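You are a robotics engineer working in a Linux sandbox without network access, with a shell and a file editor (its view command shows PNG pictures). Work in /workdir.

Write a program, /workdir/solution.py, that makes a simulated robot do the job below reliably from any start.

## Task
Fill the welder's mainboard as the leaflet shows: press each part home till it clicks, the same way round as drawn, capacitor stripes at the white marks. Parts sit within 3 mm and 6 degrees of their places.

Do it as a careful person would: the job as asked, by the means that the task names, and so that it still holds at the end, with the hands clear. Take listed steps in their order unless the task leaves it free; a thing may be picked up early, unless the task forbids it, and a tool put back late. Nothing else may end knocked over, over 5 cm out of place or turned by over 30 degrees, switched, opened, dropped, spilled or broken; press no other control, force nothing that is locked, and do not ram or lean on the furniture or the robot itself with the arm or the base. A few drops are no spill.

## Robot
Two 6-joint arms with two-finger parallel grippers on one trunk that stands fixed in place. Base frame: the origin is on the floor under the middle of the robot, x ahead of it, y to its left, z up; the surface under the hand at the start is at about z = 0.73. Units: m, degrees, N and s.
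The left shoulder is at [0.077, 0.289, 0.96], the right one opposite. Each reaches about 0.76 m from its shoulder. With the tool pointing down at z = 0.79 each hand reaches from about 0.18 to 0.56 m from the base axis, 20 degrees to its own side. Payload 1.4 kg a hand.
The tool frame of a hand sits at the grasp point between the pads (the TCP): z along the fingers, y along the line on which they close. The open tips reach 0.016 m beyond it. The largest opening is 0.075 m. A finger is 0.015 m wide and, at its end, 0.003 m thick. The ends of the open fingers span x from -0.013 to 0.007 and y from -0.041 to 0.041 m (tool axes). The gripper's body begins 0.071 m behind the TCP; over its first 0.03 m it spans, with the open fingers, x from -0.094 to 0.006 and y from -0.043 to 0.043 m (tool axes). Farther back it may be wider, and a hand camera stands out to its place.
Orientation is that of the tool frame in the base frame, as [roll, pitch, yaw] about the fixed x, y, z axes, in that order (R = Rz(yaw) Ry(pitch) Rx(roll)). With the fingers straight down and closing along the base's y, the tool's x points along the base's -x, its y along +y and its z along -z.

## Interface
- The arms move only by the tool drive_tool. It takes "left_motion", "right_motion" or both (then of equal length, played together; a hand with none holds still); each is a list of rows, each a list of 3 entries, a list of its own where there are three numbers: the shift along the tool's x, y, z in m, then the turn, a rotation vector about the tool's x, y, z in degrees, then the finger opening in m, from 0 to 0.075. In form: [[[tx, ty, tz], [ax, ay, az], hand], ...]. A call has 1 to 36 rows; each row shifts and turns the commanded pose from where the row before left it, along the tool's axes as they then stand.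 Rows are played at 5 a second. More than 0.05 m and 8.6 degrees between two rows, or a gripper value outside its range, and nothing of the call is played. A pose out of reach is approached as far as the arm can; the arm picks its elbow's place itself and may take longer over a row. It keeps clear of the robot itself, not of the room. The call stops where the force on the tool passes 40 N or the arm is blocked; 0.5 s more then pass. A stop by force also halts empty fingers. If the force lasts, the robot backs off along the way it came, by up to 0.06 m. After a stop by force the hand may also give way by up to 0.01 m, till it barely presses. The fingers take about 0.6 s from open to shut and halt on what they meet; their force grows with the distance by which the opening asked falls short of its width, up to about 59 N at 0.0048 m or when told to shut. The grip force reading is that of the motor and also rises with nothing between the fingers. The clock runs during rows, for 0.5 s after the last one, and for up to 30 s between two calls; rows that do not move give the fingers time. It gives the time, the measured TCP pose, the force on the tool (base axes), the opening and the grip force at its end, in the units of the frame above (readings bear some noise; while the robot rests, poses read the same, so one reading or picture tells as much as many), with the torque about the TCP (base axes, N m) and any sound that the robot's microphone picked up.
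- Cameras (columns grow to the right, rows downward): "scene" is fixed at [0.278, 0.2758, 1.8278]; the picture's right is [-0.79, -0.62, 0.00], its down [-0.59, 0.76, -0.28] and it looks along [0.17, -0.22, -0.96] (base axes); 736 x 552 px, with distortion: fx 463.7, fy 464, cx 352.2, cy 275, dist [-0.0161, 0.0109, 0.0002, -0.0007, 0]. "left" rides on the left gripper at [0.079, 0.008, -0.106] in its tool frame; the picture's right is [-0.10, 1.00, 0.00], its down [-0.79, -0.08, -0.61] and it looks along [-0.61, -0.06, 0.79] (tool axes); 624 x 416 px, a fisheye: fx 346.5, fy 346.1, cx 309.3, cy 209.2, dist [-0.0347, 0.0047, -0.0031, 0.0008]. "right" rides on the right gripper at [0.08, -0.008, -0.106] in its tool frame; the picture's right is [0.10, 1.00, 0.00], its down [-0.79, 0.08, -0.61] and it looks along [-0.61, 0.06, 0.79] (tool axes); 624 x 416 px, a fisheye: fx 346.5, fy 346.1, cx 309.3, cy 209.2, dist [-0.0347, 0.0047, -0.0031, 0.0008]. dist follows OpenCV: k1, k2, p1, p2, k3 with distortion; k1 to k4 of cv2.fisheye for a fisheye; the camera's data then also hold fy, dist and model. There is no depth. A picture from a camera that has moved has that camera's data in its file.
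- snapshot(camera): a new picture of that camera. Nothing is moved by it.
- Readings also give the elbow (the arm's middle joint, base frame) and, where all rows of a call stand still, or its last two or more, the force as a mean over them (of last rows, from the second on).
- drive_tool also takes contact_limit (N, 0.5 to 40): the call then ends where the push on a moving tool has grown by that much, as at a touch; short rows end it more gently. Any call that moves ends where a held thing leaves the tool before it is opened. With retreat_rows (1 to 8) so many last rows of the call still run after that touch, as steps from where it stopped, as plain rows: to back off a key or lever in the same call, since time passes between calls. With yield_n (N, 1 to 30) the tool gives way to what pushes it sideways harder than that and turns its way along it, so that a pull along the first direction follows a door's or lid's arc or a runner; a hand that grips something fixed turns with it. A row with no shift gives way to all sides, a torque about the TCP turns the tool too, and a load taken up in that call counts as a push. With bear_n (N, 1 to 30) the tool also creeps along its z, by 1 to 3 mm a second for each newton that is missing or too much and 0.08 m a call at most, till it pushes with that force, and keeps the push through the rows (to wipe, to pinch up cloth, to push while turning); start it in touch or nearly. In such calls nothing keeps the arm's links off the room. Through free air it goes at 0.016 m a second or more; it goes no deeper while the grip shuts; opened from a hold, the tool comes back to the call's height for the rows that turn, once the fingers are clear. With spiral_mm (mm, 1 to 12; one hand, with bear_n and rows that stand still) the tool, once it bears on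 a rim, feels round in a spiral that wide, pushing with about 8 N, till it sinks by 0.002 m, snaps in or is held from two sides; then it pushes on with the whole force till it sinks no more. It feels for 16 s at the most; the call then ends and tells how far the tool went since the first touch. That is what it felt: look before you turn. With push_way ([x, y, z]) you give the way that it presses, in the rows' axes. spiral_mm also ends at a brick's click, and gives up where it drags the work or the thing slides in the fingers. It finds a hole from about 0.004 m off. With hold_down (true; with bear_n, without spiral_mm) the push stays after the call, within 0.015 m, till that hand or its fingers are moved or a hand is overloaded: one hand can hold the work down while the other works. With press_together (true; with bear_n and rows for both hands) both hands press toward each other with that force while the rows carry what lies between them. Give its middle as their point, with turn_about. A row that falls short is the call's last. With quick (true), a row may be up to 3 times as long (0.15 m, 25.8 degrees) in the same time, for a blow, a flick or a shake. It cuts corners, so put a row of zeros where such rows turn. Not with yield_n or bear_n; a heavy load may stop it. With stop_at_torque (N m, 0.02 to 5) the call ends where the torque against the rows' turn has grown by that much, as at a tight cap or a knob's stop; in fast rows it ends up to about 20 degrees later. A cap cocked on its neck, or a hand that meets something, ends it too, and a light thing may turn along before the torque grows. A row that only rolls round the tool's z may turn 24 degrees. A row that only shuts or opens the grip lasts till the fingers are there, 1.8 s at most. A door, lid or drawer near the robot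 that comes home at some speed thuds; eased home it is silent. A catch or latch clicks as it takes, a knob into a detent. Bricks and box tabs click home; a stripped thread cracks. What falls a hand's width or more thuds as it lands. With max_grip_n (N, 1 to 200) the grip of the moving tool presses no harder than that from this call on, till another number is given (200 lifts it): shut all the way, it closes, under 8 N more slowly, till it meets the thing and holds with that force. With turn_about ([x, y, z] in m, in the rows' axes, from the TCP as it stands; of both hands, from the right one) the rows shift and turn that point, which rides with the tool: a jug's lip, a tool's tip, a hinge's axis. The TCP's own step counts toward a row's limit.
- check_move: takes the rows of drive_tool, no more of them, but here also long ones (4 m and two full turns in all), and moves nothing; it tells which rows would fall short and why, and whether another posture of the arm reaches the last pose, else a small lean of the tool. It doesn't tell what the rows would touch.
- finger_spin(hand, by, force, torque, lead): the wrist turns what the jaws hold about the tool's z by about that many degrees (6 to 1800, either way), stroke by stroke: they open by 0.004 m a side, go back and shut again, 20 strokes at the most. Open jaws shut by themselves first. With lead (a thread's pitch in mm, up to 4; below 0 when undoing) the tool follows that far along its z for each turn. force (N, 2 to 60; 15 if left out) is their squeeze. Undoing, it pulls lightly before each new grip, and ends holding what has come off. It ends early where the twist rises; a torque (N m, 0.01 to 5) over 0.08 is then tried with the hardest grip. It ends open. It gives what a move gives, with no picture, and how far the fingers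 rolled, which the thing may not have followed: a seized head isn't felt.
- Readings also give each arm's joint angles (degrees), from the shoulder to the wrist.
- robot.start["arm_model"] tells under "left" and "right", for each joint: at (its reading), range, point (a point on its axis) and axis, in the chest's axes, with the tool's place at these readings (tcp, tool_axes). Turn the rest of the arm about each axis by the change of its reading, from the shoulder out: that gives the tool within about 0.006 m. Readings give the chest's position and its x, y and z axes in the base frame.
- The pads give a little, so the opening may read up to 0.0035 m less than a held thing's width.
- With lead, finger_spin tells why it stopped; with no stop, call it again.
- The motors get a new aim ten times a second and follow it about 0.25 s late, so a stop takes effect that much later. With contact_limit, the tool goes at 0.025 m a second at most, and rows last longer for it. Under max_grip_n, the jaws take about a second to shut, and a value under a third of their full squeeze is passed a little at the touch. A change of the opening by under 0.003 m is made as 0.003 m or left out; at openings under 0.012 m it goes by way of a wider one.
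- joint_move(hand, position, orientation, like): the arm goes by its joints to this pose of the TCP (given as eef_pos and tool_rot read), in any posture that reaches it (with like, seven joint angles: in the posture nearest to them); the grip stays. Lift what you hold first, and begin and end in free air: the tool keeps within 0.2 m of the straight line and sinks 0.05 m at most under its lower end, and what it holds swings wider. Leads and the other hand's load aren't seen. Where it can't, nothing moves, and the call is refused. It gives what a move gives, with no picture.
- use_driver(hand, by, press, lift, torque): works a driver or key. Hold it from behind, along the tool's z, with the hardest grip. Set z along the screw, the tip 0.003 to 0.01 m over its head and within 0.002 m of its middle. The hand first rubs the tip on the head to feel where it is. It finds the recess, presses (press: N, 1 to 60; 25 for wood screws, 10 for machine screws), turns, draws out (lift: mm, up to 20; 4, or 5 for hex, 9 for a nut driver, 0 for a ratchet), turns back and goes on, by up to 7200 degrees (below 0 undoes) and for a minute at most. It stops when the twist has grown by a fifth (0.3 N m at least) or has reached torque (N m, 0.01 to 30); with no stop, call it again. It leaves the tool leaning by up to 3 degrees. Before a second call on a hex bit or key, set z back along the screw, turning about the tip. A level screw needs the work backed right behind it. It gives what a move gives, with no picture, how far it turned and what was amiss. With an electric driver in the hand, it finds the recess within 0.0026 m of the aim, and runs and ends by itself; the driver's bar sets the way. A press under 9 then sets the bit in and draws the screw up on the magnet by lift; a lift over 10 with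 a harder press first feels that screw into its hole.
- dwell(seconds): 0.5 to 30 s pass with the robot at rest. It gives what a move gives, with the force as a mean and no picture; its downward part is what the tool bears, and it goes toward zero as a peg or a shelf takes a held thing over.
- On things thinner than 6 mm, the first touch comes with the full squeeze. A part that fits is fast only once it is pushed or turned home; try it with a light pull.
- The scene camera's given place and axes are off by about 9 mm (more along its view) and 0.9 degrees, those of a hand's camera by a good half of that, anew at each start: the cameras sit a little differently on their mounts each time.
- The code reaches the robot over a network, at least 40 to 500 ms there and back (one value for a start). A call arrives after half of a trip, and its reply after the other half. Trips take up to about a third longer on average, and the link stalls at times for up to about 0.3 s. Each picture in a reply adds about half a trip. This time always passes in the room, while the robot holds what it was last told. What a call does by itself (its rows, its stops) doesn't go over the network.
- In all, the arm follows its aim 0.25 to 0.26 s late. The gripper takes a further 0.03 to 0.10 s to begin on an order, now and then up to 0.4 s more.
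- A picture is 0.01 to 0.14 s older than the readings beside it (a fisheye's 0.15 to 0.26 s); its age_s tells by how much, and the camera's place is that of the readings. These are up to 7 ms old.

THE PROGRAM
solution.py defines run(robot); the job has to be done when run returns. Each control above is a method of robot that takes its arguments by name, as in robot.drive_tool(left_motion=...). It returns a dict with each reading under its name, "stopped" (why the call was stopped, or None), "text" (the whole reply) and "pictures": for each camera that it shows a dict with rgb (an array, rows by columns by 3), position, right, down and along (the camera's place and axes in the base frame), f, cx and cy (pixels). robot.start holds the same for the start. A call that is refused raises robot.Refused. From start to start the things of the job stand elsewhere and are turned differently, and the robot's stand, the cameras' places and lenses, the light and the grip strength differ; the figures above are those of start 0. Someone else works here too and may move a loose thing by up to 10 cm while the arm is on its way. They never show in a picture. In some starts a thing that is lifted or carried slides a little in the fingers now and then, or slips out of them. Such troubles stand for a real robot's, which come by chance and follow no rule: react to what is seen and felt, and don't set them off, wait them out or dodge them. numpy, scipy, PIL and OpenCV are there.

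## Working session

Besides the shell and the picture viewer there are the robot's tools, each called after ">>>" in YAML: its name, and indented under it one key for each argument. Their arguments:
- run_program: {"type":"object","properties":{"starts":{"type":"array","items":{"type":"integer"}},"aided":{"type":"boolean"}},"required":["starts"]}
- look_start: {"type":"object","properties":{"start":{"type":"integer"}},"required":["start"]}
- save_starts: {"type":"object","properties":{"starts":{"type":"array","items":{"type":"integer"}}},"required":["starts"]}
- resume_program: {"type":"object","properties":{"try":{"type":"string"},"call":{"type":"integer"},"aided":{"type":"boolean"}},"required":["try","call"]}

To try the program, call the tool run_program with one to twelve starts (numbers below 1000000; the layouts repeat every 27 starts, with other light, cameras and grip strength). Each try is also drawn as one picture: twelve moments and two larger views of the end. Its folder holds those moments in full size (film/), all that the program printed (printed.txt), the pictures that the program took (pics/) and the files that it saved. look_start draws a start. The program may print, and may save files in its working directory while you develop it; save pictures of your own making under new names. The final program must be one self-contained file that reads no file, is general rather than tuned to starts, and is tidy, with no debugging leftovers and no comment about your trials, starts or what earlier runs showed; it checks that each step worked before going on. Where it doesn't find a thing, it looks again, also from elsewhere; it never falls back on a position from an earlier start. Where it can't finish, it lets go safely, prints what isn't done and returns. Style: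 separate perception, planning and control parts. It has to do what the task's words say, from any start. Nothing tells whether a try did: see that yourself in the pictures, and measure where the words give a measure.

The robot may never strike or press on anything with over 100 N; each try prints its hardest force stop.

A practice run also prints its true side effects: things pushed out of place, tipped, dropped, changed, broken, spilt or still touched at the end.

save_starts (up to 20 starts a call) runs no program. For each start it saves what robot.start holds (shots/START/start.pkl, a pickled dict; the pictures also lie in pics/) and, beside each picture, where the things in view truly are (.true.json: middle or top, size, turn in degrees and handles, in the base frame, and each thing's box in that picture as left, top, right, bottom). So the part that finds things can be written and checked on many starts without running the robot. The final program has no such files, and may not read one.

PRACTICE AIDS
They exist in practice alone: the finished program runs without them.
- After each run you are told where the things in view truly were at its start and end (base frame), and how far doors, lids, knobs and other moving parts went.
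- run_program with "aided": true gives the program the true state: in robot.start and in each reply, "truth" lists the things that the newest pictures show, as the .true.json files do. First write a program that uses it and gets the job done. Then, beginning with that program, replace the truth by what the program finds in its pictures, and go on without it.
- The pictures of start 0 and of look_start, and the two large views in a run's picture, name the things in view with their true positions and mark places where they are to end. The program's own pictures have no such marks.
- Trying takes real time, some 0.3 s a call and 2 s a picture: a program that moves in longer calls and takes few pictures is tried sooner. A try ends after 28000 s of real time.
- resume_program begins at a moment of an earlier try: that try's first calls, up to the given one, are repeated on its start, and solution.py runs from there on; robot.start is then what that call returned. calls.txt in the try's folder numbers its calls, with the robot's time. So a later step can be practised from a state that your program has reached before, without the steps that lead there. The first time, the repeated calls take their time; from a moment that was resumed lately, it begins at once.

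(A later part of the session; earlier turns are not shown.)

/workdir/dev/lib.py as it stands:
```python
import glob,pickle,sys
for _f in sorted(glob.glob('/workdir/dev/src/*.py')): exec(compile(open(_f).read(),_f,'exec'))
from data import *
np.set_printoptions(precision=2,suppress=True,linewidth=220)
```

```bash
cd /workdir/dev/src; cat d_kinematics.py e_planning.py
```

```text
# --------------------------------------------------------------- Arm model

JOINTS = [0, 1, 3, 4, 5, 6]
SHOULDER, ELBOW = 1, 2
ELBOW_MIN = 25 * DEG


class Chain:
    """Forward and inverse kinematics of one arm, as its motors read."""

    def __init__(self, start, hand):
        model = start["arm_model"][hand]
        chest = pose(start["chest position"], np.array(start["chest axes"]).T)
        self.zero = np.radians(model["at"])[JOINTS]
        self.limits = np.radians(model["range"])[JOINTS].T
        self.limits[0, ELBOW] = ELBOW_MIN
        self.points = apply(chest, np.array(model["point"])[JOINTS])
        axes = np.array(model["axis"])[JOINTS] @ chest[:3, :3].T
        self.axes = axes / np.linalg.norm(axes, axis=1, keepdims=True)
        tool = chest @ pose(model["tcp"], np.array(model["tool_axes"]).T)
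        self.tool = pose(tool[:3, 3], turn(turn_vector(tool[:3, :3])))

    def solve(self, joints):
        """Tool pose and its Jacobian in the base axes."""
        frame, axes, points = np.eye(4), [], []
        for axis, point, angle in zip(self.axes, self.points, joints - self.zero):
            axes.append(frame[:3, :3] @ axis)
            points.append(apply(frame, point))
            rotation = turn(axis * angle)
            frame = frame @ pose(point - rotation @ point, rotation)
        frame = frame @ self.tool
        axes = np.array(axes)
        return frame, np.vstack([np.cross(axes, frame[:3, 3] - points).T, axes.T])

    def forward(self, joints):
        return self.solve(joints)[0]

    def reach(self, goal, joints):
        """Joints nearest to the goal pose, and how far they miss it."""
        weight = np.array([1, 1, 1, 0.3, 0.3, 0.3])
        for _ in range(30):
            frame, jacobian = self.solve(joints)
            error = weight * pose_error(frame, goal)
            free = np.ones(6, bool)
            for _ in range(2):
                usable = weight[:, None] * jacobian * free
                step = np.linalg.solve(usable.T @ usable + 1e-5 * np.eye(6), usable.T @ error)
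                free &= np.where(step > 0, joints < self.limits[1], joints > self.limits[0])
                if free.all():
                    break
            step *= min(1.0, 0.4 / max(np.abs(step).max(), 1e-9))
            moved = np.clip(joints + step, *self.limits)
            if np.abs(moved - joints).max() < 1e-5:
                break
            joints = moved
        return joints, np.linalg.norm(error)

    def read(self, reply, hand):
        """Joint angles refined by the finer reading of the tool's pose."""
        joints = np.radians(reply[hand + "_joint angles"])[JOINTS]
        frame, jacobian = self.solve(joints)
        error = pose_error(frame, read_pose(reply, hand))
        weight = spread(0.08, 0.05)
        normal = jacobian.T @ weight @ jacobian + np.eye(6) / (0.04 * DEG) ** 2
        return joints + np.linalg.solve(normal, jacobian.T @ weight @ error)


def pose_error(frame, goal):
    """Shift and turn from a pose to a goal, in the base axes."""
    return np.r_[goal[:3, 3] - frame[:3, 3], turn_vector(goal[:3, :3] @ frame[:3, :3].T)]


def read_pose(reply, hand):
    rotation = Rotation.from_euler("xyz", reply[hand + "_tool_rot"], degrees=True)
    return pose(reply[hand + "_eef_pos"], rotation.as_matrix())


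class Calibration:
    """Each arm's joint and tool offsets and the board's pose, filtered from sightings of the board."""

    def __init__(self, chains):
        self.chains = chains
        self.slots = {hand: np.arange(12) + 12 * k for k, hand in enumerate(chains)}
        self.state = np.zeros(30)
        arm = np.r_[np.array([1.5, 0.7, 0.7, 2, 2, 2]) * DEG, [1.5 * MM] * 2, 2.5 * MM, [0.3 * DEG] * 3]
        board = np.r_[0.1, 0.1, 6 * MM, 0.1 * DEG, 0.1 * DEG, 20 * DEG]
        self.covariance = np.diag(np.r_[arm, arm, board] ** 2)
        self.board = None

    def offsets(self, hand):
        values = self.state[self.slots[hand]]
        return values[:6], step_pose(values[6:])

    def tool(self, hand, links):
        """The true tool pose, and its Jacobian in the base axes."""
        joints, tip = self.offsets(hand)
        frame, jacobian = self.chains[hand].solve(links + joints)
        return frame @ tip, jacobian

    def reach(self, hand, goal, links):
        joints, tip = self.offsets(hand)
        reached, miss = self.chains[hand].reach(goal @ inverse(tip), links + joints)
        return reached - joints, miss

    def sight(self, hand, links, seen, information):
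        """Take in the board's pose as seen in the tool's frame; False if it can't be right."""
        if self.board is None:
            found = self.tool(hand, links)[0] @ seen
            self.board = upright((*found[:2, 3], TABLE + BOARD_HEIGHT), yaw_of(found))
        tool, jacobian = self.tool(hand, links)
        error = step_between(tool @ seen, self.board)
        lever = adjoint(inverse(seen))
        slope = np.zeros((6, 30))
        slope[:, self.slots[hand]] = -lever @ np.c_[adjoint(pose(rotation=tool[:3, :3].T)) @ jacobian, np.eye(6)]
        slope[:, 24:] = np.eye(6)
        noise = 4 * np.linalg.inv(information + spread(50, 20)) + lever @ np.linalg.inv(spread(0.7, 0.15)) @ lever.T
        weight = np.linalg.inv(slope @ self.covariance @ slope.T + noise)
        if error @ weight @ error > 100:
            return False
        gain = self.covariance @ slope.T @ weight
        step = -gain @ error
        self.state += step
        self.board = self.board @ step_pose(step[24:])
        self.covariance -= gain @ slope @ self.covariance
        return True


# ---------------------------------------------------------------- Planning

SIDES = {"left": 1, "right": -1}
WIDEST = 0.075
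CARRY_HEIGHT = 68 * MM
# The hand's camera, in the tool frame, has to stay ahead of the robot's body.
HAND_CAMERA = np.array([0.08, 0, -0.106])
BODY_FRONT = 0.21
LEAFLET_STAND = (pose((0, 0.18, -BOARD_HEIGHT), turn([-12 * DEG, 0, 0])) @ pose((0, 0.02, 0.2)),
                 np.array([0.33, 0.02, 0.2]), 0.0)
# Successive tries at a socket: how much the part leans, and by how many mm it comes down short, along and across.
ENTRIES = ((1.0, 3.0, 4.0), (1.3, 4.0, 6.5), (1.3, 2.5, 2.0), (1.5, 4.0, 5.0))


def bounds(frame, points):
    """The box round some points: its pose, half its size, and its edges' radius."""
    return frame @ pose((points.min(axis=0) + points.max(axis=0)) / 2), np.ptp(points, axis=0) / 2, 0.0


def part_box(kind, frame):
    return frame @ pose(kind.middle), kind.size / 2, kind.size[0] / 2 if kind is CAPACITOR else 0.0


class Obstacles:
    """Boxes round everything that stands on the table."""

    def __init__(self, scene, without=()):
        board = scene.board
        hulls = CRADLE.hulls + ([] if BARE_BOARD in without else BARE_BOARD.hulls)
        self.boxes = [(board @ LEAFLET_STAND[0], *LEAFLET_STAND[1:])]
        self.boxes += [bounds(board, triangles.reshape(-1, 3)) for triangles in hulls]
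        self.boxes += [bounds(board @ place.frame, place.shape.outline) for place in LEAFLET if place not in without]
        self.boxes += [part_box(place.kind, board @ place.seat) for place in scene.filled if place not in without]
        self.boxes += [part_box(item.kind, item.frame) for item in scene.loose if item not in without]

    def clearance(self, points):
        least, middle = 0.05, points.mean(axis=0)
        radius = np.linalg.norm(points - middle, axis=1).max()
        for frame, half, rounding in self.boxes:
            if np.linalg.norm(frame[:3, 3] - middle) < radius + np.linalg.norm(half) + least:
                beyond = np.abs(apply(inverse(frame), points)) - half + [rounding, rounding, 0]
                across = np.linalg.norm(np.maximum(beyond[:, :2], 0), axis=1) + np.minimum(beyond[:, :2].max(axis=1), 0)
                least = min(least, np.maximum(across - rounding, beyond[:, 2]).min())
        return least


class Grasp:
    """A way to hold a part: the tool's pose in the part's frame, and the width between the pads."""

    def __init__(self, kind, heading, tilt, tips=None):
        self.tilt = tilt
        tool = tool_pose((0, 0, 0), heading, tilt)
        tips = kind.tips if tips is None else tips
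        pinch = kind.pinch + UP * max(tips + 5 * MM - kind.pinch[2], 0)
        height = tips + 16 * MM * np.cos(tilt) + 6.5 * MM * abs(np.sin(tilt))
        self.tool = shifted(tool, pinch + tool[:3, 2] * (pinch[2] - height) / np.cos(tilt))
        self.width = kind.size[0] if kind is CAPACITOR else np.abs(tool[:3, 1]) @ kind.size


class Entry:
    """A leaning pose over the seat, with one corner dipped in, short of the corner that it is swept into."""

    def __init__(self, kind, side, attempt=0):
        leaning, *short = ENTRIES[attempt]
        mating = kind.plug > 0
        self.side = side
        self.sweep = np.r_[mating * [side, 1], 0]
        self.short = self.sweep * np.r_[short, 0] * MM * ([1, 0.4, 1] if kind is COVER else 1)
        low = -self.sweep if kind.hollow else self.sweep
        lean = mating * np.minimum(leaning * np.array(kind.lean) * DEG, 15 * DEG)
        self.corner = low * np.r_[kind.plug, 0] / 2
        rotation = turn([-low[1] * lean[1], low[0] * lean[0], 0])
        touch = self.corner - self.short + UP * (kind.rim - kind.home - mating.any() * MM)
        self.frame = pose(touch - rotation @ self.corner, rotation)


class Stop:
    """One end of a transfer: what it costs, and the gap to leave at each pad."""

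    def __init__(self, cost=np.inf, gap=0.0):
        self.cost, self.gap = cost, gap


class Plan:
    """How one hand takes one part to its place, or to a spot on the table."""

    def __init__(self, hand, item, grasp, pick, drop, place=None, side=0, spot=None):
        self.hand, self.item, self.grasp, self.pick, self.drop = hand, item, grasp, pick, drop
        self.place, self.side, self.spot = place, side, spot
        self.cost = pick.cost + drop.cost


def cheapest(options):
    return min((option for option in options if option.cost < np.inf), key=lambda option: option.cost, default=None)


class Planner:
    """Chooses grasps that suit both where a part lies and where it goes."""

    def __init__(self, calibration, scene):
        self.calibration, self.scene = calibration, scene
        camera = Shape([block(75, 0, 50, 56, -128, -92, GREY)])
        self.skins = {}
        for hand in SIDES:
            gripper = Gripper(hand)
            self.skins[hand] = ({side: shape.skin(5 * MM) for side, shape in gripper.fingers.items()},
                                np.vstack([gripper.palm.skin(10 * MM), camera.skin(8 * MM)]))

    def hand_points(self, hand, tool, opening):
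        fingers, body = self.skins[hand]
        return apply(tool, np.vstack([skin + [0, side * opening / 2, 0] for side, skin in fingers.items()] + [body]))

    def strain(self, hand, tool):
        """How awkward a tool pose is for the arm; infinite if it is out of reach."""
        chain = self.calibration.chains[hand]
        offset = tool[:2, 3] - chain.points[0, :2]
        bearing = -np.arctan2(offset[1], offset[0])
        links, miss = self.calibration.reach(hand, tool, np.r_[bearing, np.radians([40, 75, 40, 90]), bearing])
        ahead = apply(chain.forward(links), HAND_CAMERA)[0] - BODY_FRONT
        if miss > 0.5 * MM or ahead < 0:
            return np.inf
        margin = np.minimum(links - chain.limits[0], chain.limits[1] - links) / DEG
        near_ends = np.maximum([8, 8, 22, 8, 8, 8] - margin, 0) / [3, 3, 10, 3, 3, 3]
        return (near_ends ** 2).sum() + max(2.5 - ahead / (10 * MM), 0) ** 2

    def stop(self, hand, grasp, frame, obstacles, widest, wanted, passing=()):
        """Rate a grasp on a part in this pose, and in those that it passes while held."""
        tool = frame @ grasp.tool
        others = [other @ grasp.tool for other in passing]
        cost = 0.0
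        lifted = shifted(tool, UP * (self.scene.board[2, 3] + CARRY_HEIGHT - frame[2, 3]))
        for stage, weight in [(tool, 0.5), (lifted, 0.1)] + [(other, 0.5) for other in others]:
            cost += weight * self.strain(hand, stage)
            if cost == np.inf:
                return Stop()
        points = self.hand_points(hand, tool, grasp.width)
        if points[:, 2].min() < frame[2, 3] - 2 * MM:
            return Stop()
        gap = min(max(obstacles.clearance(points) / 2, 2 * MM), widest, (WIDEST - grasp.width) / 2)
        room = min([gap, obstacles.clearance(self.hand_points(hand, tool, grasp.width + 2 * gap))]
                   + [obstacles.clearance(self.hand_points(hand, other, grasp.width)) for other in others])
        if room < 0.4 * wanted:
            return Stop()
        return Stop(cost + (5 * max(1 - room / wanted, 0)) ** 2, gap)

    def table_stop(self, hand, grasp, frame, obstacles):
        return self.stop(hand, grasp, frame, obstacles, 9 * MM, 6 * MM)

    def insertions(self, place):
        """Every hand, grasp and side by which a part can go into this place, with its rating."""
        kind, goal = place.kind, self.scene.board @ place.seat
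        shared = [other for other in LEAFLET if set(other.label.split()) & set(place.label.split())]
        obstacles = Obstacles(self.scene, [BARE_BOARD] + shared + self.scene.on_table())
        twists = (0, -15, 15, -30, 30, -45, 45) if kind is CAPACITOR else (0,)
        options = []
        for hand, twist, tilt in itertools.product(SIDES, twists, range(-5, 50, 5)):
            if SIDES[hand] * goal[1, 3] > -0.1:
                grasp = Grasp(kind, (90 + twist) * DEG, tilt * DEG)
                drops = {side: self.stop(hand, grasp, goal, obstacles, 4 * MM, 4 * MM, [goal @ Entry(kind, side).frame])
                         for side in ((-1, 1) if kind.plug[0] else (0,))}
                side = min(drops, key=lambda side: drops[side].cost)
                drops[side].cost += ((tilt - (8 if kind is FUSE else 20)) / 14) ** 2 + (twist / 40) ** 2
                if drops[side].cost < np.inf:
                    options.append((hand, grasp, side, drops[side]))
        return options

    def direct(self, item, place, insertions):
        obstacles = Obstacles(self.scene, [item])
        return cheapest(Plan(hand, item, grasp, self.table_stop(hand, grasp, item.frame, obstacles), drop, place, side)
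                        for hand, grasp, side, drop in insertions if SIDES[hand] * item.frame[1, 3] > -0.15)

    def plan(self, place):
        """The best plan to bring a part to this place, or to where it can be taken better; None if there is none."""
        items = [item for item in self.scene.loose if item.kind is place.kind]
        insertions = self.insertions(place)
        plan = cheapest(filter(None, (self.direct(item, place, insertions) for item in items)))
        if plan and plan.cost < min(drop.cost for *_, drop in insertions) + 9:
            return plan
        detour = cheapest(filter(None, (self.detour(item, place, insertions) for item in items)))
        return detour if detour and (plan is None or detour.pick.cost < plan.pick.cost - 5) else plan

    def spots(self, item, place, insertions):
        """Free spots on the table from which a part can go to its place, the roomiest and nearest first."""
        obstacles, goal = Obstacles(self.scene, [item]), self.scene.board @ place.seat
        around = np.c_[circle(0.5 * np.linalg.norm(item.kind.size[:2]), 12), np.zeros(12)]
        around = np.vstack([around, around + UP * BOARD_HEIGHT])
        grid = [np.array([x, y, self.scene.table()]) for x in np.arange(0.36, 0.6, 0.04) for y in row(23, 0.04)]
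        score = [np.linalg.norm(point - goal[:3, 3]) + 0.5 * np.linalg.norm(point - item.frame[:3, 3])
                 - 20 * min(obstacles.clearance(around + point), 35 * MM) for point in grid]
        least = min((drop.cost for *_, drop in insertions), default=0)
        for index, swing in itertools.product(np.argsort(score)[:30], (0, 25, -25, 50, -50)):
            spot = upright(grid[index], yaw_of(goal) + swing * DEG)
            if any(self.table_stop(hand, grasp, spot, obstacles).cost + drop.cost < least + 5
                   for hand, grasp, _, drop in insertions if drop.cost < least + 4):
                yield spot

    def standing(self, item, picks, place, insertions):
        """The best plan that takes a part by one of these grasps and stands it on a free spot."""
        obstacles, plans = Obstacles(self.scene, [item]), []
        for spot in self.spots(item, place, insertions) if picks else ():
            plans += [Plan(hand, item, grasp, pick, self.table_stop(hand, grasp, spot, obstacles), spot=spot)
                      for hand, grasp, pick in picks]
            if min(plan.cost for plan in plans) < picks[0][2].cost + 2:
                break
        return cheapest(plans)

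    def detour(self, item, place, insertions):
        """A plan that takes a part by any grasp, and stands it on a better spot."""
        kind, obstacles = item.kind, Obstacles(self.scene, [item])
        headings = range(0, 360, 30 if kind is CAPACITOR else 90)
        heights = (kind.tips, max(kind.size[2] - 11 * MM, kind.tips))
        picks = []
        for hand, heading, tilt, tips in itertools.product(SIDES, headings, (-20, -10, 0, 10, 20, 30, 40, 45, 50), heights):
            if SIDES[hand] * item.frame[1, 3] > -0.15:
                grasp = Grasp(kind, heading * DEG, tilt * DEG, tips)
                pick = self.table_stop(hand, grasp, item.frame, obstacles)
                pick.cost += (tilt / 30) ** 2 + 2 * (tips > kind.tips) + (heading != 90)
                if pick.cost < np.inf:
                    picks.append((hand, grasp, pick))
        return self.standing(item, sorted(picks, key=lambda option: option[2].cost)[:8], place, insertions)

    def put_back(self, plan):
        """A plan to stand the part that is in the hand on the table again."""
        picks = [(plan.hand, plan.grasp, plan.pick)]
        return (self.standing(plan.item, picks, plan.place, self.insertions(plan.place))
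                or Plan(plan.hand, plan.item, plan.grasp, plan.pick, plan.pick, spot=plan.item.frame))
```

```bash
cd /workdir/dev/src; cat f_control.py
```

```text
# ----------------------------------------------------------------- Control

STIFFNESS = np.array([80.0, 80, 80, 10, 10, 10])
# How far a command must lead its link to drag it backward and forward.
FRICTION = np.radians([[-0.58, -2.25, -0.9, -1.3, -1.22, -0.94], [0.56, 1.75, 0.8, 1.15, 1.17, 0.94]])
# Play between motor and link, and the lead at which it is taken up.
PLAY = np.radians([[0.19, 0.08, 0, 0, 0.12, 0.09], [0.15, 1.6, 1, 1, 1, 0.85]])
# How far a joint strays from where a short move should leave it.
SCATTER = np.radians([0.1, 0.08, 0.2, 0.08, 0.07, 0.1])
SMALLEST_MOVE = np.radians([0.04, 0.04, 0.08, 0.06, 0.06, 0.1])


class Arm:
    """One arm, moved joint by joint with its friction made up for."""

    def __init__(self, robot, hand, calibration):
        self.robot, self.hand, self.calibration = robot, hand, calibration
        self.chain = calibration.chains[hand]
        self.friction = FRICTION.copy()
        self.jaw = WIDEST
        self.correction = np.eye(4)
        self.command = self.chain.read(robot.start, hand)
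        self.aim = self.chain.forward(self.command)
        self.in_step = self.latched = False
        self.take(robot.start)

    def take(self, reply):
        self.reply = reply  #dev
        self.joints = self.chain.read(reply, self.hand)
        self.links = self.joints - PLAY[0] * np.clip((self.command - self.joints) / PLAY[1], -1, 1)
        self.opening = reply[self.hand + "_opening"]
        for sound in re.findall(r"\b(snap|click|pop)", reply.get("text", "").partition("heard:")[2]):
            self.latched = sound != "pop"

    def tool(self, links=None):
        return self.correction @ self.calibration.tool(self.hand, self.links if links is None else links)[0]

    def jacobian(self, links, point):
        """How a point that rides with the tool moves and turns, in the base axes."""
        frame, jacobian = self.calibration.tool(self.hand, links)
        return adjoint(pose(-frame[:3, :3] @ point)) @ jacobian

    def reach(self, goal, links=None):
        return self.calibration.reach(self.hand, inverse(self.correction) @ goal,
                                      self.links if links is None else links)

    def jump(self, joints):
        """Let the arm find its own way to these joints; the command is then known exactly."""
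        frame = self.chain.forward(joints)
        position = frame[:3, 3].round(4)
        angles = Rotation.from_matrix(frame[:3, :3]).as_euler("xyz", degrees=True).round(1)
        like = np.insert(np.degrees(joints), 2, 0)
        try:
            self.robot.joint_move(hand=self.hand, position=position.tolist(), orientation=angles.tolist(),
                                  like=like.round(1).tolist())
        except self.robot.Refused:
            return
        self.aim = pose(position, Rotation.from_euler("xyz", angles, degrees=True).as_matrix())
        self.command, self.in_step = joints, True
        self.take(self.robot.dwell(seconds=0.6))

    def regain_step(self):
        """In free air: after a stop, make the robot's command the one that is assumed here."""
        if not self.in_step:
            self.jump(self.links + self.friction.mean(axis=0))

    def rows_to(self, command):
        """Rows that take the commanded pose to these joints, rounded as the robot rounds them."""
        goal, rows = self.chain.forward(command), []
        step = step_between(self.aim, goal)
        count = int(max(np.linalg.norm(step[:3]) / 0.047, np.linalg.norm(step[3:]) / (8 * DEG))) + 1
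        for left in range(count, 0, -1):
            step = step_between(self.aim, goal) / left
            shift, angles = step[:3].round(4), np.degrees(step[3:]).round(2)
            self.aim = self.aim @ pose(shift, turn(np.radians(angles)))
            rows.append([shift.tolist(), angles.tolist(), round(float(self.jaw), 4)])
        self.command = command
        return rows

    def play(self, commands):
        """Send joint commands, five a second; False if the robot cut them short."""
        low, high = self.chain.limits
        commands = np.clip(commands, np.where(np.arange(6) == ELBOW, 0.5 * ELBOW_MIN, low), high)
        rows = [entry for command in commands for entry in self.rows_to(command)]
        for first in range(0, len(rows), 36):
            reply = self.robot.drive_tool(**{self.hand + "_motion": rows[first:first + 36]})
            self.take(reply)
            if reply["stopped"] or "out of reach" in reply["text"]:
                say("!!", reply["stopped"], re.findall("out of reach.*", reply["text"]))  #dev
                self.aim, self.command, self.in_step = read_pose(reply, self.hand), self.joints, False
                if not reply["stopped"]:
                    self.regain_step()
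                return False
        return True

    def lead(self, sides):
        return np.where(sides > 0, self.friction[1], self.friction[0])

    def slack(self, share=0.6):
        """A command under which no joint slips."""
        middle = self.friction.mean(axis=0)
        return self.links + middle + share * (np.clip(self.command - self.links, *self.friction) - middle)

    def follow(self, path, learn=True):
        """Take the links along a path of joint angles."""
        commands, resting = [], self.slack()
        held, sides, run = self.links, np.zeros(6), np.zeros(6)
        for links in path:
            move = links - held
            moving = (np.abs(move) > SMALLEST_MOVE) | (move * sides > 0)
            turning = moving & (move * sides <= 0)
            sides = np.where(moving, np.sign(move), sides)
            if turning.any() and not commands:
                commands.append(np.where(turning, held + 0.85 * self.lead(sides), resting))
            run = np.where(turning, 0, run) + moving * np.abs(move)
            held = np.where(moving, links, held)
            commands.append(np.where(sides == 0, resting, held + self.lead(sides)))
        done = self.play(commands + commands[-1:])
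        if done and learn:
            miss = np.clip(held - self.links, -0.6 * DEG, 0.6 * DEG) * (run > 0.5 * DEG)
            self.friction += 0.4 * miss * [sides < 0, sides > 0]
            self.friction = np.clip(self.friction, FRICTION - 0.9 * DEG, FRICTION + 0.9 * DEG)
        return done

    def glide(self, *legs):
        """Move the tool in straight lines; a leg is a goal pose and a step length."""
        path, links, start = [], self.links, self.tool()
        for goal, pace in legs:
            step = step_between(start, goal)
            count = int(max(np.linalg.norm(step[:3]), 0.3 * np.linalg.norm(step[3:])) / pace) + 2
            for share in np.arange(1, count + 1) / count:
                links = self.reach(blend(start, goal, 0.4 * share + 0.3 * (1 - np.cos(np.pi * share))), links)[0]
                path.append(links)
            start = goal
        return self.follow(path)

    def landing(self, links, grip, goal):
        """How a held part would miss its goal if the shoulder lowered it, and how the joints change that."""
        jacobian = self.jacobian(links, grip[:3, 3])
        onto_level = np.eye(6)
        onto_level[:2, 2] = -jacobian[:2, SHOULDER] / jacobian[2, SHOULDER]
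        return onto_level @ pose_error(self.tool(links) @ grip, goal), onto_level @ jacobian

    def nudge(self, grip, goal, height, leeway):
        """Bring a held part closer to this height over its goal with the fewest joints; False if it is there."""
        error, jacobian = self.landing(self.links, grip, goal)
        error[2] += height
        return self.correct(error, jacobian, leeway)

    def steer(self, goal, leeway):
        return self.correct(pose_error(self.tool(), goal), self.jacobian(self.links, np.zeros(3)), leeway)

    def correct(self, error, jacobian, leeway):
        error, jacobian = error / leeway, jacobian / leeway[:, None]
        if np.abs(error).max() < 1:
            return False
        options = []
        for count in range(1, 7):
            for chosen in map(list, itertools.combinations(range(6), count)):
                move = np.zeros(6)
                move[chosen] = np.linalg.lstsq(jacobian[:, chosen], error, rcond=None)[0]
                risk = ((jacobian[:, chosen] * SCATTER[chosen]) ** 2).sum()
                options.append((((jacobian @ move - error) ** 2).sum() + risk, move))
        move = min(options, key=lambda option: option[0])[1]
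        self.follow([self.links + move * share for share in (0.5, 1)])
        return True

    def lower(self, point, depth):
        """Lower a point that rides with the tool, by the shoulder alone."""
        move = np.eye(6)[SHOULDER] * -depth / self.jacobian(self.links, point)[2, SHOULDER]
        self.follow([self.links + move * share for share in np.linspace(0, 1, 6)[1:]], learn=False)

    def pushing(self, point, force, way, step=np.zeros(6)):
        """The command that presses with a point on the tool, ready to give this way, as if one step further on."""
        jacobian = self.jacobian(self.links, point)
        giving = np.linalg.solve(jacobian, np.r_[way / np.linalg.norm(way) * MM, 0, 0, 0]) / (0.05 * DEG)
        move = np.linalg.solve(jacobian, step)
        middle, band = self.friction.mean(axis=0), np.ptp(self.friction, axis=0) / 2
        ready = band * np.clip(giving + move / (0.3 * DEG), -1, 1)
        return self.links + move + middle + ready + jacobian[:3].T @ force / STIFFNESS

    def ramp(self, command, rows):
        return self.play(list(np.linspace(self.command, command, rows + 1)[1:]) + [command])

    def relax(self):
        """Take all push off the tool without moving it."""
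        return self.ramp(self.links + self.friction.mean(axis=0), 3)

    def set_jaw(self, opening):
        self.jaw = min(opening, WIDEST)
        return self.play([self.slack(0.85)] * 2)


class Eye:
    """A hand's camera."""

    def __init__(self, robot, arm):
        self.robot, self.arm, self.gripper = robot, arm, Gripper(arm.hand)
        data = robot.start["pictures"][arm.hand]
        self.lens = Lens(data)
        camera = pose(data["position"], np.array([data["right"], data["down"], data["along"]]).T)
        self.mount = inverse(pose(camera[:3, 3], turn(turn_vector(camera[:3, :3])))) @ read_pose(robot.start, arm.hand)
        self.mount_prior = carried(spread((2.8, 2.8, 5.5), 0.4), self.mount)
        self.settle_mount(self.view(data))

    def view(self, data):
        return View(self.lens, data["rgb"], self.arm.tool(), self.mount, self.gripper.pieces(self.arm.opening))

    def look(self):
        return self.view(self.robot.snapshot(camera=self.arm.hand)["pictures"][self.arm.hand])

    def settle_mount(self, view):
        fit = view.find_mount(self.mount, self.mount_prior)
        if fit.likeness > 0.55:
            self.mount, self.mount_prior = fit.frame, self.mount_prior + 0.1 * fit.information
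        return fit
```

```bash
cd /workdir/dev/src; cat g_job.py
```

```text
# --------------------------------------------------------------------- Job

TRAVEL, APPROACH, CREEP = 35 * MM, 12 * MM, 4 * MM
# Tool poses on the left side, as x, y, z, yaw and tilt.
PARKED = (0.32, 0.46, 0.96, 0, 0)
BOARD_VIEWS = ((0.36, 0.2, 0.96, -22, 14), (0.5, 0.1, 0.92, 0, 15))
TABLE_VIEWS = ((0.5, 0.3, 0.94, 0, 8), (0.49, 0.47, 0.94, 0, 8), (0.33, 0.46, 0.95, 0, 0), (0.34, 0.27, 0.95, 0, 0))
OTHER_VIEWS = ((0.33, 0.08, 0.95, 0, 0), (0.46, 0.05, 0.94, 0, 5), (0.43, 0.2, 0.95, -25, 8), (0.42, 0.38, 0.96, 25, 5))
AIM_LEEWAY = np.array([1.2 * MM, 1.2 * MM, 2.5 * MM, 1.3 * DEG, 1.3 * DEG, 0.6 * DEG])
GRASP_LEEWAY = np.array([1.8 * MM, 1.8 * MM, 1.3 * MM, 2 * DEG, 2 * DEG, 2 * DEG])
# Newtons down and toward the corner, as a part is pressed home.
PRESSES = ((7, 2.5), (13, 1), (19, 0), (25, 0), (31, 0))
ROUNDS = 8


def station(hand, view):
    x, y, z, yaw, tilt = view
    return tool_pose((x, SIDES[hand] * y, z), SIDES[hand] * yaw * DEG, tilt * DEG)


def at_height(frame, height):
    return shifted(frame, UP * (height - frame[2, 3]))


def pinched(kind, grip):
    """The nearest pose in the tool's frame in which a part lies squarely between the pads."""
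    axis = 2 if kind is CAPACITOR else 0
    along = grip[:3, axis]
    wanted = along * [1, 0, 1] if kind is CAPACITOR else along * [0, 1, 0]
    rotation = turn(np.cross(along, wanted / np.linalg.norm(wanted))) @ grip[:3, :3]
    return pose(apply(grip, kind.pinch) * [1, 0, 1] - rotation @ kind.pinch, rotation)


def grip_prior(kind, grip, slide, pitch):
    """How a held part may differ from this pose: it can slide between the pads, and pitch about them."""
    covariance = np.linalg.inv(spread((slide, 0.7, slide), (1, pitch, 1)))
    if kind is CAPACITOR:
        covariance[3:, 3:] += np.outer(grip[:3, 2], grip[:3, 2]) * (5 * DEG) ** 2
    return carried(np.linalg.inv(covariance), inverse(pose(apply(grip, kind.pinch))) @ grip)


class Dropped(Exception):
    """The part has left the fingers."""


class Worker:
    """One arm with its camera, and the part that it holds."""

    def __init__(self, robot, hand, calibration, scene):
        self.hand, self.calibration, self.scene = hand, calibration, scene
        self.arm = Arm(robot, hand, calibration)
        self.eye = Eye(robot, self.arm)
        self.kind = self.grip = self.taken = None

    def carry_level(self):
        return self.scene.table() + BOARD_HEIGHT + CARRY_HEIGHT

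    def rise(self):
        """Straight up, till the fingers and what they hold are above everything."""
        arm = self.arm
        for _ in range(2):
            tool = arm.tool()
            lowest = tool[2, 3] - 16 * MM if self.kind is None else apply(tool @ self.grip, self.kind.shape.outline)[:, 2].min()
            if lowest < self.carry_level() - 10 * MM:
                arm.glide((shifted(tool, UP * (self.carry_level() - lowest)), APPROACH))
        arm.correction = np.eye(4)
        arm.regain_step()

    def park(self):
        self.rise()
        self.arm.glide((station(self.hand, PARKED), TRAVEL))

    def survey(self, spots, poses=None):
        """Look from these stations, to place the board and the parts."""
        arm, eye, scene = self.arm, self.eye, self.scene
        self.rise()
        arm.jaw = 0
        for spot in spots:
            arm.glide((station(self.hand, spot), TRAVEL))
            view = eye.look()
            if spot == BOARD_VIEWS[0]:
                eye.settle_mount(view)
                view.hold(arm.tool(), eye.mount)
            if scene.board is None:
                scene.board = view.guess_board()
            if scene.board is not None:
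                self.sight_board(view, view.fit_board(scene, rough=True))
                if spot not in BOARD_VIEWS:
                    self.scan(view)

    def scan(self, view):
        """Bring the loose parts in a view up to date; gives those that are confirmed, and the new ones."""
        search, scene = Search(view, self.scene), self.scene
        confirmed = search.update()
        return confirmed, search.discover(standing_poses(KINDS, scene.table()), search.on_mat)

    def sight_board(self, view, fit):
        """Learn the arm's errors from the board's fit in a view."""
        seen = inverse(view.mount) @ fit.frame
        if fit.likeness > 0.6 and self.calibration.sight(self.hand, self.arm.links, seen, fit.information):
            self.scene.move_board(self.calibration.board)
            view.hold(self.arm.tool(), view.mount)

    def approach(self, plan):
        """Go over a part and look; False if things have changed since the plan was made."""
        arm, scene, item = self.arm, self.scene, plan.item
        self.rise()
        arm.jaw = WIDEST
        pick = item.frame @ plan.grasp.tool
        arm.glide((at_height(pick, self.carry_level() + 16 * MM), TRAVEL),
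                  (at_height(pick, item.frame[2, 3] + 85 * MM), APPROACH))
        view = self.eye.look()
        self.sight_board(view, view.fit_board(scene))
        before = item.frame
        confirmed, new = self.scan(view)
        say("look", item in confirmed, [(i.kind.name, i.frame[:3, 3].round(3)) for i in new], mmdeg(pose_error(before, item.frame)), round(float(item.likeness), 2))  #dev
        return (item in confirmed and np.linalg.norm(item.frame[:3, 3] - before[:3, 3]) < 12 * MM
                and all(np.linalg.norm(other.centre() - item.centre()) > 0.12 for other in new))

    def close_in(self, plan, height):
        """Bring the open fingers to this height over their grasp, by sight; False if they don't get there."""
        arm, item, grasp = self.arm, plan.item, plan.grasp
        item.frame = upright(item.frame[:3, 3], yaw_of(item.frame))
        arm.glide((shifted(item.frame @ grasp.tool, UP * (height + 3 * MM)), 8 * MM))
        view = self.eye.look()
        fit = view.fit_item(item, view.scenery(self.scene, item), spread(2, (0.7, 0.7, 2)), reach=8)
        note("down", kind=KINDS.index(item.kind), frame=fit.frame, height=height)  #dev
        say("down", mmdeg(pose_error(arm.tool(), shifted(item.frame @ grasp.tool, UP * (height + 3 * MM)))), mmdeg(pose_error(item.frame, fit.frame)), round(float(fit.likeness), 2))  #dev
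        if fit.likeness < 0.4:
            return False
        item.frame = upright(fit.frame[:3, 3], yaw_of(fit.frame))
        goal = shifted(item.frame @ grasp.tool, UP * height)
        if arm.tool()[2, 3] - goal[2, 3] > 11 * MM:
            return False
        for _ in range(4):
            if not arm.steer(goal, GRASP_LEEWAY * [1, 1, 4 if height else 1, 1, 1, 1]):
                break
        return np.linalg.norm(pose_error(arm.tool(), goal)[:3]) < 5 * MM

    def pick(self, plan):
        arm, item, grasp = self.arm, plan.item, plan.grasp
        if not self.approach(plan):
            return False
        opening = grasp.width + 2 * plan.pick.gap
        arm.jaw = min(opening, WIDEST)
        above = item.kind.size[2] + 22 * MM - grasp.tool[2, 3]
        if not (self.close_in(plan, above) and self.close_in(plan, 0)):
            return False
        grip = inverse(arm.tool()) @ item.frame
        arm.set_jaw(0)
        say("shut", round(arm.opening / MM, 1), mmdeg(pose_error(arm.tool(), item.frame @ grasp.tool)))  #dev
        if not (grasp.width - 5 * MM if plan.place else 2 * MM) < arm.opening < grasp.width + 3 * MM:
            arm.set_jaw(opening)
            return False
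        self.scene.loose.remove(item)
        self.kind, arm.latched = item.kind, False
        self.grip = self.taken = pinched(item.kind, grip) if plan.place else grip
        if plan.place:  #dev
            self.find_held(self.eye.look())  #dev
        return True

    def check_hold(self):
        if self.arm.opening < 2 * MM:
            raise Dropped

    def move_part(self, *legs):
        """Move the held part; a leg is a goal pose and a step length."""
        done = self.arm.glide(*[(goal @ inverse(self.grip), pace) for goal, pace in legs])
        self.check_hold()
        return done

    def part(self):
        return self.arm.tool() @ self.grip

    def carry(self, goal):
        self.rise()
        self.check_hold()
        self.move_part((at_height(goal, self.carry_level()), TRAVEL))

    def let_go(self, opening):
        self.arm.set_jaw(opening)
        self.kind = self.grip = self.taken = None
        self.rise()

    def set_down(self, plan):
        """Stand the held part on the table."""
        arm = self.arm
        self.carry(plan.spot)
        self.move_part((shifted(plan.spot, UP * 8 * MM), APPROACH))
        for _ in range(2):
            arm.steer(shifted(plan.spot, UP * 8 * MM) @ inverse(self.grip), 1.5 * GRASP_LEEWAY)
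        self.move_part((shifted(plan.spot, -2 * MM * UP), CREEP))
        arm.ramp(arm.pushing(self.grip[:3, 3], -4 * UP, -UP), 4)
        arm.relax()
        part = self.part()
        self.scene.loose.append(Item(self.kind, upright((*part[:2, 3], self.scene.table()), yaw_of(part))))
        self.let_go(plan.grasp.width + 2 * plan.drop.gap)

    def observe(self, learn=False):
        """Find the held part and the board in a new picture; the arm's pose is corrected to match."""
        arm, scene = self.arm, self.scene
        self.check_hold()
        view = self.eye.look()
        board = view.fit_board(scene, extra=[Body([(self.kind.shape, HERE)], view.mount @ self.grip)])
        if board.likeness > 0.5:
            arm.correction = np.eye(4)
            if learn:
                self.sight_board(view, board)
            arm.correction = scene.board @ inverse(board.frame) @ view.mount @ inverse(arm.tool())
        view.hold(arm.tool(), view.mount)
        self.find_held(view)
        note("observe", kind=KINDS.index(self.kind), part=view.mount @ self.grip, board=board.frame, filled=[LEAFLET.index(p) for p in scene.filled], grip=self.taken, sboard=scene.board)  #dev
        self.like = f"b{board.likeness:.2f} " + self.like  #dev

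    def find_held(self, view):
        """Where the part sits between the fingers."""
        kind, fits = self.kind, []
        others = view.scenery(self.scene)
        for slide, pitch in ((3, 0.6), (6, 10)):
            bodies = [Body([(kind.shape, HERE)], view.mount @ self.taken)] + others
            fits.append(view.fit(bodies, 0, grip_prior(kind, self.taken, slide, pitch), (5, 4, 2.5, 1.5, 1, 1)))
        firm, free = fits
        slipped = free.likeness > firm.likeness + 0.06
        note("held", kind=KINDS.index(kind), taken=self.taken, firm=firm.frame, free=free.frame, likes=(firm.likeness, free.likeness))  #dev
        self.like = f"p{firm.likeness:.2f}/{free.likeness:.2f} {step_between(self.taken, inverse(view.mount) @ free.frame)[3] / DEG:.1f}" + " SLIP" * int(slipped)  #dev
        self.grip = inverse(view.mount) @ (free if slipped else firm).frame
        if slipped or np.linalg.norm(apply(self.grip, kind.pinch) - apply(self.taken, kind.pinch)) > 3 * MM:
            self.taken = pinched(kind, self.grip)

    def seat_error(self, place, point=np.zeros(3)):
        """How far a point of the held part is from where it belongs, in the board's axes."""
        return apply(inverse(self.scene.board @ place.seat) @ self.part(), point) - point

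    def report(self, tag, place, entry):  #dev
        say(tag.ljust(6), (self.seat_error(place, entry.corner) / MM).round(1), (step_between(self.scene.board @ place.seat, self.part())[3:] / DEG).round(1), self.like, "SNAP" * self.arm.latched)  #dev
        self.like = ""  #dev

    def enter(self, place, entry):
        """Set the part's low corner into the socket and sweep it into the socket's corner; False if it misses."""
        arm, seat = self.arm, self.scene.board @ place.seat
        goal, sweep = seat @ entry.frame, seat[:3, :3] @ entry.sweep
        for height, pace in ((18 * MM, APPROACH), (6 * MM, CREEP)):
            self.move_part((shifted(goal, UP * height + [2 * MM, 0, 0]), pace))
            self.observe()
            self.report("hover", place, entry)  #dev
        for _ in range(5):
            if not arm.nudge(self.grip, goal, 5 * MM, AIM_LEEWAY):
                break
        self.report("aim", place, entry)  #dev
        corner = apply(self.grip, entry.corner)
        arm.lower(corner, self.part()[2, 3] - goal[2, 3] + 2 * MM)
        arm.ramp(arm.pushing(corner, -2.5 * UP, -UP), 3)
        self.observe()  #dev
        self.report("touch", place, entry)  #dev
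        if sweep.any():
            slide = np.r_[seat[:3, :3] @ entry.short, 0, 0, 0]
            for force, step in ((1.5, slide), (3.5, 0 * slide)):
                arm.ramp(arm.pushing(corner, -3 * UP + force * sweep, sweep - 0.5 * UP, step), 6)
                self.observe()
                self.report("sweep", place, entry)  #dev
                if (self.seat_error(place, entry.corner) * entry.sweep).max() > 4.5 * MM:
                    return False
        return True

    def press(self, place, entry):
        """Right the part and press it home, harder and harder till it clicks."""
        arm, seat = self.arm, self.scene.board @ place.seat
        for force, aside in PRESSES:
            righting = pose_error(self.part(), seat) * [0, 0, 0, 1, 1, 1]
            push = -force * UP + aside * seat[:3, :3] @ entry.sweep
            if arm.latched or not arm.ramp(arm.pushing(self.grip[:3, 3], push, -UP, righting), 6 if force < 20 else 2):
                break
            self.report(f"F{force}", place, entry)  #dev
            if np.abs(self.seat_error(place)[:2]).max() > (5 + 0.4 * force) * MM:
                break
        arm.relax()
        self.observe()
        self.report("end", place, entry)  #dev
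        return arm.latched

    def insert(self, plan):
        """Bring the held part home and let go of it; False if it is still in the hand."""
        arm, place = self.arm, plan.place
        self.carry(self.scene.board @ place.seat)
        self.observe(learn=True)
        for attempt in range(len(ENTRIES)):
            entry = Entry(place.kind, plan.side, attempt)
            if (self.enter(place, entry) or arm.latched) and self.press(place, entry):
                say("RESULT", place.label, attempt)  #dev
                self.scene.filled.append(place)
                self.let_go(plan.grasp.width + 2 * plan.drop.gap)
                if arm.latched:
                    return True
                self.scene.filled.remove(place)
                raise Dropped
            arm.relax()
            self.rise()
            self.observe()
        return False


class Job:
    def __init__(self, robot):
        self.calibration = Calibration({hand: Chain(robot.start, hand) for hand in SIDES})
        self.scene = Scene()
        self.planner = Planner(self.calibration, self.scene)
        self.workers = {hand: Worker(robot, hand, self.calibration, self.scene) for hand in SIDES}
        self.active = None

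    def use(self, hand):
        """Only one arm at a time is over the table."""
        if self.active not in (None, hand):
            self.workers[self.active].park()
        self.active = hand
        return self.workers.get(hand)

    def begin(self):
        for hand, worker in self.workers.items():
            worker.arm.jump(worker.arm.reach(station(hand, PARKED))[0])
        for hand in reversed(SIDES):
            self.use(hand).survey(BOARD_VIEWS + TABLE_VIEWS)
        say("missing", {kind.name: self.scene.missing(kind) for kind in KINDS if self.scene.missing(kind)})  #dev

    def search(self, kind):
        """Look round till all parts of this kind are found."""
        for hand in sorted(SIDES, key=lambda hand: hand != self.active):
            for spot in TABLE_VIEWS + OTHER_VIEWS:
                self.use(hand).survey([spot])
                if self.scene.missing(kind) <= 0:
                    return

    def fill(self, place):
        """Bring a part into this place; False if that fails in every round."""
        for _ in range(ROUNDS):
            if self.scene.missing(place.kind) > 0:
                say("search")  #dev
                self.search(place.kind)
            plan = self.planner.plan(place)
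            if plan is None:
                say("RESULT", place.label, "no plan")  #dev
                return False
            say("PLAN", place.label, plan.hand, "tilt", round(plan.grasp.tilt / DEG), "cost", round(plan.cost, 1), plan.item.frame[:3, 3].round(3), "DETOUR" * (plan.place is None))  #dev
            worker = self.use(plan.hand)
            try:
                if not worker.pick(plan):
                    continue
                if plan.place is None:
                    worker.set_down(plan)
                elif worker.insert(plan):
                    return True
                else:
                    say("RESULT", place.label, "put back")  #dev
                    worker.set_down(self.planner.put_back(plan))
            except Dropped:
                say("RESULT", place.label, "DROPPED")  #dev
                worker.let_go(WIDEST / 2)
        return False


def run(robot):
    job = Job(robot)
    job.begin()
    undone = [place.label for place in LEAFLET if not job.fill(place)]
    job.use(None)
    print("Not seated: " + ", ".join(undone) if undone else "All parts are seated.")
```

```bash
cd /workdir; ls runs | tail -20; ls runs/013_start0; cat dev/fake.py; cat dev/pl1.py; cat dev/tt.py; cat dev/tt2.py; cat dev/ov.py
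```

```text
008_start2
009_start0
009_start1
009_start2
009_start3
009_start4
009_start5
010_start0
010_start1
010_start3
010_start4
011_start0
011_start1
011_start3
011_start4
012_start0
013_start0
013_start1
013_start2
013_start3
calls.txt
film
film.png
log.pkl
pics
printed.txt
say.txt
solution.py
# toy simulator for smoke tests: python3 fake.py START
import sys,pickle,os; sys.path.insert(0,'/workdir'); import solution as S, numpy as np, cv2
from solution import *
from scipy.spatial.transform import Rotation
class Fake:
    Refused=ValueError
    def __init__(s,n):
        st=pickle.load(open(f'/workdir/shots/{n}/start.pkl','rb')); lay=pickle.load(open(f'/workdir/dev/lay{n}.pkl','rb')); s.rng=np.random.default_rng(n)
        s.board=lay[-1]; s.parts=[[KINDS[k],upright((*f[:2,3],.73),yaw_of(f))] for k,f in lay[:-1]]
        s.ch={h:Chain(st,h) for h in SIDES}; s.q={h:s.ch[h].read(st,h) for h in SIDES}; s.c=dict(s.q); s.aim={h:s.ch[h].forward(s.q[h]) for h in SIDES}
        s.op={h:.075 for h in SIDES}; s.held={h:None for h in SIDES}; s.st=st; s.lens={h:Lens(st['pictures'][h]) for h in SIDES}; s.g={h:Gripper(h) for h in SIDES}; s.mount={}; s.text=''; s.home=set(); s.hook=None
        for h in SIDES:
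            d=st['pictures'][h]; s.mount[h]=inverse(pose(d['position'],np.array([d['right'],d['down'],d['along']]).T))@read_pose(st,h)
        s.start=dict(st); s.start['pictures']={h:s.pic(h) for h in SIDES}
    def pic(s,h):
        C=s.ch[h].forward(s.q[h])@inverse(s.mount[h]); I=inverse(C); sc=Scene()
        B=[Body(sc.board_pieces()+[(CRADLE,HERE)],I@s.board),Body(s.g[h].pieces(s.op[h]),s.mount[h])]+[Body([(k.shape,HERE)],I@f) for k,f in s.parts]
        r=Rendering(s.lens[h],B,np.array([0,0,624,416]),C[2,:3],2); im=r.paint(r.colours)+s.rng.normal(0,2,(416,624,3))
        return dict(s.st['pictures'][h],rgb=np.clip(im,0,255).astype(np.uint8))
    def rep(s,pics=None):
        o=dict(stopped=None,text=s.text,pictures=pics or {}); s.text=''
        for h in SIDES:
            T=s.ch[h].forward(s.q[h]); o.update({h+'_eef_pos':T[:3,3].round(4),h+'_tool_rot':Rotation.from_matrix(T[:3,:3]).as_euler('xyz',degrees=True).round(1),h+'_joint angles':np.insert(np.degrees(s.q[h]),2,0).round(1),h+'_opening':s.op[h],h+'_force':[0,0,0],h+'_finger_force':0})
        return o
    def step(s,h,w):
        s.c[h]=s.ch[h].reach(s.aim[h],s.c[h])[0]; e=s.c[h]-s.q[h]; q=s.c[h]-np.clip(e,*(FRICTION-np.array([[-1],[1]])*PLAY[0])); H=s.held[h]
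        if H:
            p=s.parts[H[0]]; old=s.ch[h].forward(s.q[h])@H[1]; P=s.ch[h].forward(q)@H[1]; floor=.73; inside=False
            for pl in LEAFLET:
                d=step_between(s.board@pl.seat,old)
                if pl.kind is p[0] and np.abs(d[:2]).max()<.015:
                    inside=np.abs(d[:2]).max()<.0012 or d[2]<p[0].rim-p[0].home-.001; floor=s.board[2,3]+(p[0].home if inside else p[0].rim); seat=s.board@pl.seat
            if P[2,3]<floor:
                if inside and P[2,3]<floor-.03 and H[0] not in s.home: s.text+='heard: snap'; s.home.add(H[0])
                P=shifted(old,UP*(floor-old[2,3]))
                if inside: P[:2,3]=seat[:2,3]
                q=s.ch[h].reach(P@inverse(H[1]),s.q[h])[0]
            p[1]=P
        s.q[h]=q; T=s.ch[h].forward(q)
        if H and w>s.op[h]: s.held[h]=H=None
        if not H:
            s.op[h]=w
            for i,(k,f) in enumerate(s.parts):
                G=inverse(T)@f; width=k.size[0] if k is CAPACITOR else k.size[np.argmax(np.abs(G[1,:3]))]
                if np.linalg.norm(apply(G,k.middle))<.022 and w<width:
                    G[1,3]-=apply(G,k.middle)[1]; s.held[h]=(i,G); s.op[h]=width-.001; s.parts[i][1]=T@G
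        if s.hook: s.hook(s,h)
    def drive_tool(s,**k):
        for h in SIDES:
            for a,b,w in k.get(h+'_motion',[]):
                assert np.linalg.norm(a)<=.05 and np.linalg.norm(b)<=8.6 and 0<=w<=.075
                s.aim[h]=s.aim[h]@pose(a,turn(np.radians(b))); s.step(h,w)
        return s.rep()
    def joint_move(s,hand,position,orientation,like):
        s.aim[hand]=pose(position,Rotation.from_euler('xyz',orientation,degrees=True).as_matrix()); s.c[hand]=np.radians(like)[JOINTS]; s.step(hand,s.op[hand]); return s.rep()
    def dwell(s,seconds): return s.rep()
    def check_move(s,**k): return s.rep()
    def snapshot(s,camera): return s.rep({camera:s.pic(camera)})
if __name__=='__main__':
    os.chdir('/tmp'); S.run(Fake(int(sys.argv[1])))
from lib import *
import time
from multiprocessing import Pool
def one(s):
    st=pickle.load(open(f'../shots/{s}/start.pkl','rb')); lay=pickle.load(open(f'lay{s}.pkl','rb')); sc=Scene(); sc.board=lay[-1]
    sc.loose=[Item(KINDS[k],upright((*f[:2,3],sc.table()),yaw_of(f))) for k,f in lay[:-1]]
    P=Planner(Calibration({h:Chain(st,h) for h in SIDES}),sc); o=[]; t=time.time()
    for pl in LEAFLET:
        for k in range(3):
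            p=P.plan(pl)
            if p is None: o.append(f'{pl.label}:NONE'); break
            o.append(f'{pl.label}:{p.hand[0]}{p.grasp.tilt/DEG:.0f} c{p.pick.cost:.0f}+{p.drop.cost:.0f} g{p.pick.gap*1e3:.0f}'+('' if p.place else f' DETOUR{p.item.frame[:2,3]}{p.spot[:2,3]} h{yaw_of(p.grasp.tool@pose(rotation=turn([0,np.pi,0])))/DEG:.0f}'))
            if p.place: sc.loose.remove(p.item); break
            p.item.frame=p.spot
        sc.filled.append(pl)
    return f"{s} {round(time.time()-t)}s "+'|'.join(o)
with Pool(2) as p: print('\n'.join(p.map(one,range(6))))
from tr import *
import re
NM.update({'terminal block':None})
def table(run,lo,hi):
    st,L=load(run); T=truths(run); tags={}
    for line in open(f'/workdir/runs/{run}/say.txt'):
        w=line.split(); tags.setdefault(int(w[0]),w[1]+('*' if 'SNAP' in line else ''))
    held={n:k for t,n,k in L if t=='held'}
    for t,n,o in L:
        if t=='observe' and lo<=n<=hi:
            kind=KINDS[o['kind']]; est=TB@inverse(o['board'])@o['part']; c=apply(est,kind.middle)
            free=TB@inverse(o['board'])@held[n]['free']
            C=[t for t in T[n] if NM.get(t['name']) is kind]
            if not C: print(n,kind.name,'-'); continue
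            t=min(C,key=lambda t:np.linalg.norm(t['centre']-c))
            pl=min((p for p in LEAFLET if p.kind is kind),key=lambda p:np.linalg.norm((TB@p.seat)[:3,3]-c)); S=TB@pl.seat
            print(n,tags.get(n,'').ljust(6),pl.label,'true',(apply(inverse(S),t['centre'])-kind.middle).round(4)*1e3,'tilt',t['tilt'],'yaw',t['yaw']+90,'| est',(apply(inverse(S),c)-kind.middle).round(4)*1e3,(step_between(S,est)[3:]/DEG).round(1),'free',(apply(inverse(S),apply(free,kind.middle))-kind.middle).round(4)*1e3,(step_between(S,free)[3]/DEG).round(1))
if __name__=='__main__':
    for a in sys.argv[1:]:
        s,lo,hi=a.split(':'); print('--',a); table(s if '_' in s else f'013_start{s}',int(lo),int(hi))
from tr import *
import collections
R=collections.defaultdict(list)
for s in range(4):
    run=f'013_start{s}'; st,L=load(run); T=truths(run)
    obsn={n:k for t,n,k in L if t=='observe'}; vw={n:k for t,n,k in L if t=='view'}
    for t,n,k in L:
        if t=='held' and n not in obsn:
            kind=KINDS[k['kind']]; v=vw[n]; fr=v['tool']@k['taken']; c=apply(fr,kind.middle)
            C=[t for t in T[n] if NM.get(t['name']) is kind]
            if not C: continue
            t0=min(C,key=lambda t:np.linalg.norm(t['centre']-c)); 
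            if np.linalg.norm(t0['centre']-c)>.02: continue
            nx=min(m for m in obsn if m>n); o=obsn[nx]
            if nx-n>8: continue
            est=TB@inverse(o['board'])@o['part']; C=[t for t in T[nx] if NM.get(t['name']) is kind]
            if not C: continue
            t1=min(C,key=lambda t:np.linalg.norm(t['centre']-apply(est,kind.middle)))
            d=apply(inverse(est),t1['centre'])-kind.middle
            R[kind.name].append(f"s{s} {n} tool tilt {np.degrees(np.arccos(-v['tool'][2,2])):.0f} shut: true tilt {t0['tilt']} z {t0['centre'][2]-.73-kind.middle[2]:.4f} carry: true tilt {t1['tilt']} est {(step_between(upright((0,0,0),yaw_of(est)),est)[3:5]/DEG).round(1)} true-est {(d*1e3).round(1)}")
for k,v in R.items(): print(k); print('  '+'\n  '.join(v))
from logs import *
def obs(run):
    st,L,V=views(run); byn={v['n']:v for v in V}; out=[]
    for t,n,k in L:
        if t=='observe' and n in byn: out.append(dict(byn[n],**k))
    return st,out
def edges(w,bodies,win,z=3):
    x0,y0,x1,y1=win
    im=cv2.resize(np.clip(w.image[y0:y1,x0:x1],0,255).astype(np.uint8),None,fx=z,fy=z,interpolation=cv2.INTER_CUBIC)
    w.lens.rays.setdefault(z,None)
    if w.lens.rays[z] is None: w.lens.rays[z]=w.lens.grid(z)
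    r=Rendering(w.lens,bodies,np.array(win),w.up,z); P=r.patch
    e=np.zeros(P.shape,bool); e[1:]|=P[1:]!=P[:-1]; e[:,1:]|=P[:,1:]!=P[:,:-1]
    o=im.copy(); own=r.owners[P]; o[e]=(0,255,255); o[e&(own==0)]=(255,0,255)
    g=lambda a:(255*(a/255.)**.7).astype(np.uint8)
    return up(g(im)),up(g(o))
def bodies_of(w,o):
    sc=Scene(); sc.filled=[LEAFLET[i] for i in o['filled']]
    return [Body([(KINDS[o['kind']].shape,HERE)],o['part']),Body(sc.board_pieces(),o['board']),w.hand]
def show(st,o,half=(80,70),z=3):
    w=mkview(st,o); b=bodies_of(w,o); c=w.lens.project(apply(o['part'],[0,0,.012])).astype(int)
    c=np.clip(c,half,w.lens.size-half); return edges(w,b,np.r_[c-half,c+half],z)
if __name__=='__main__':
    ims=[]
    for a in sys.argv[1:]:
        s,n=a.split(':'); st,O=obs(s if '_' in s else f'010_start{s}'); o=min(O,key=lambda o:abs(o['n']-int(n))); print(o['n'],KINDS[o['kind']].name); ims+=show(st,o)
    montage(ims,4)
```

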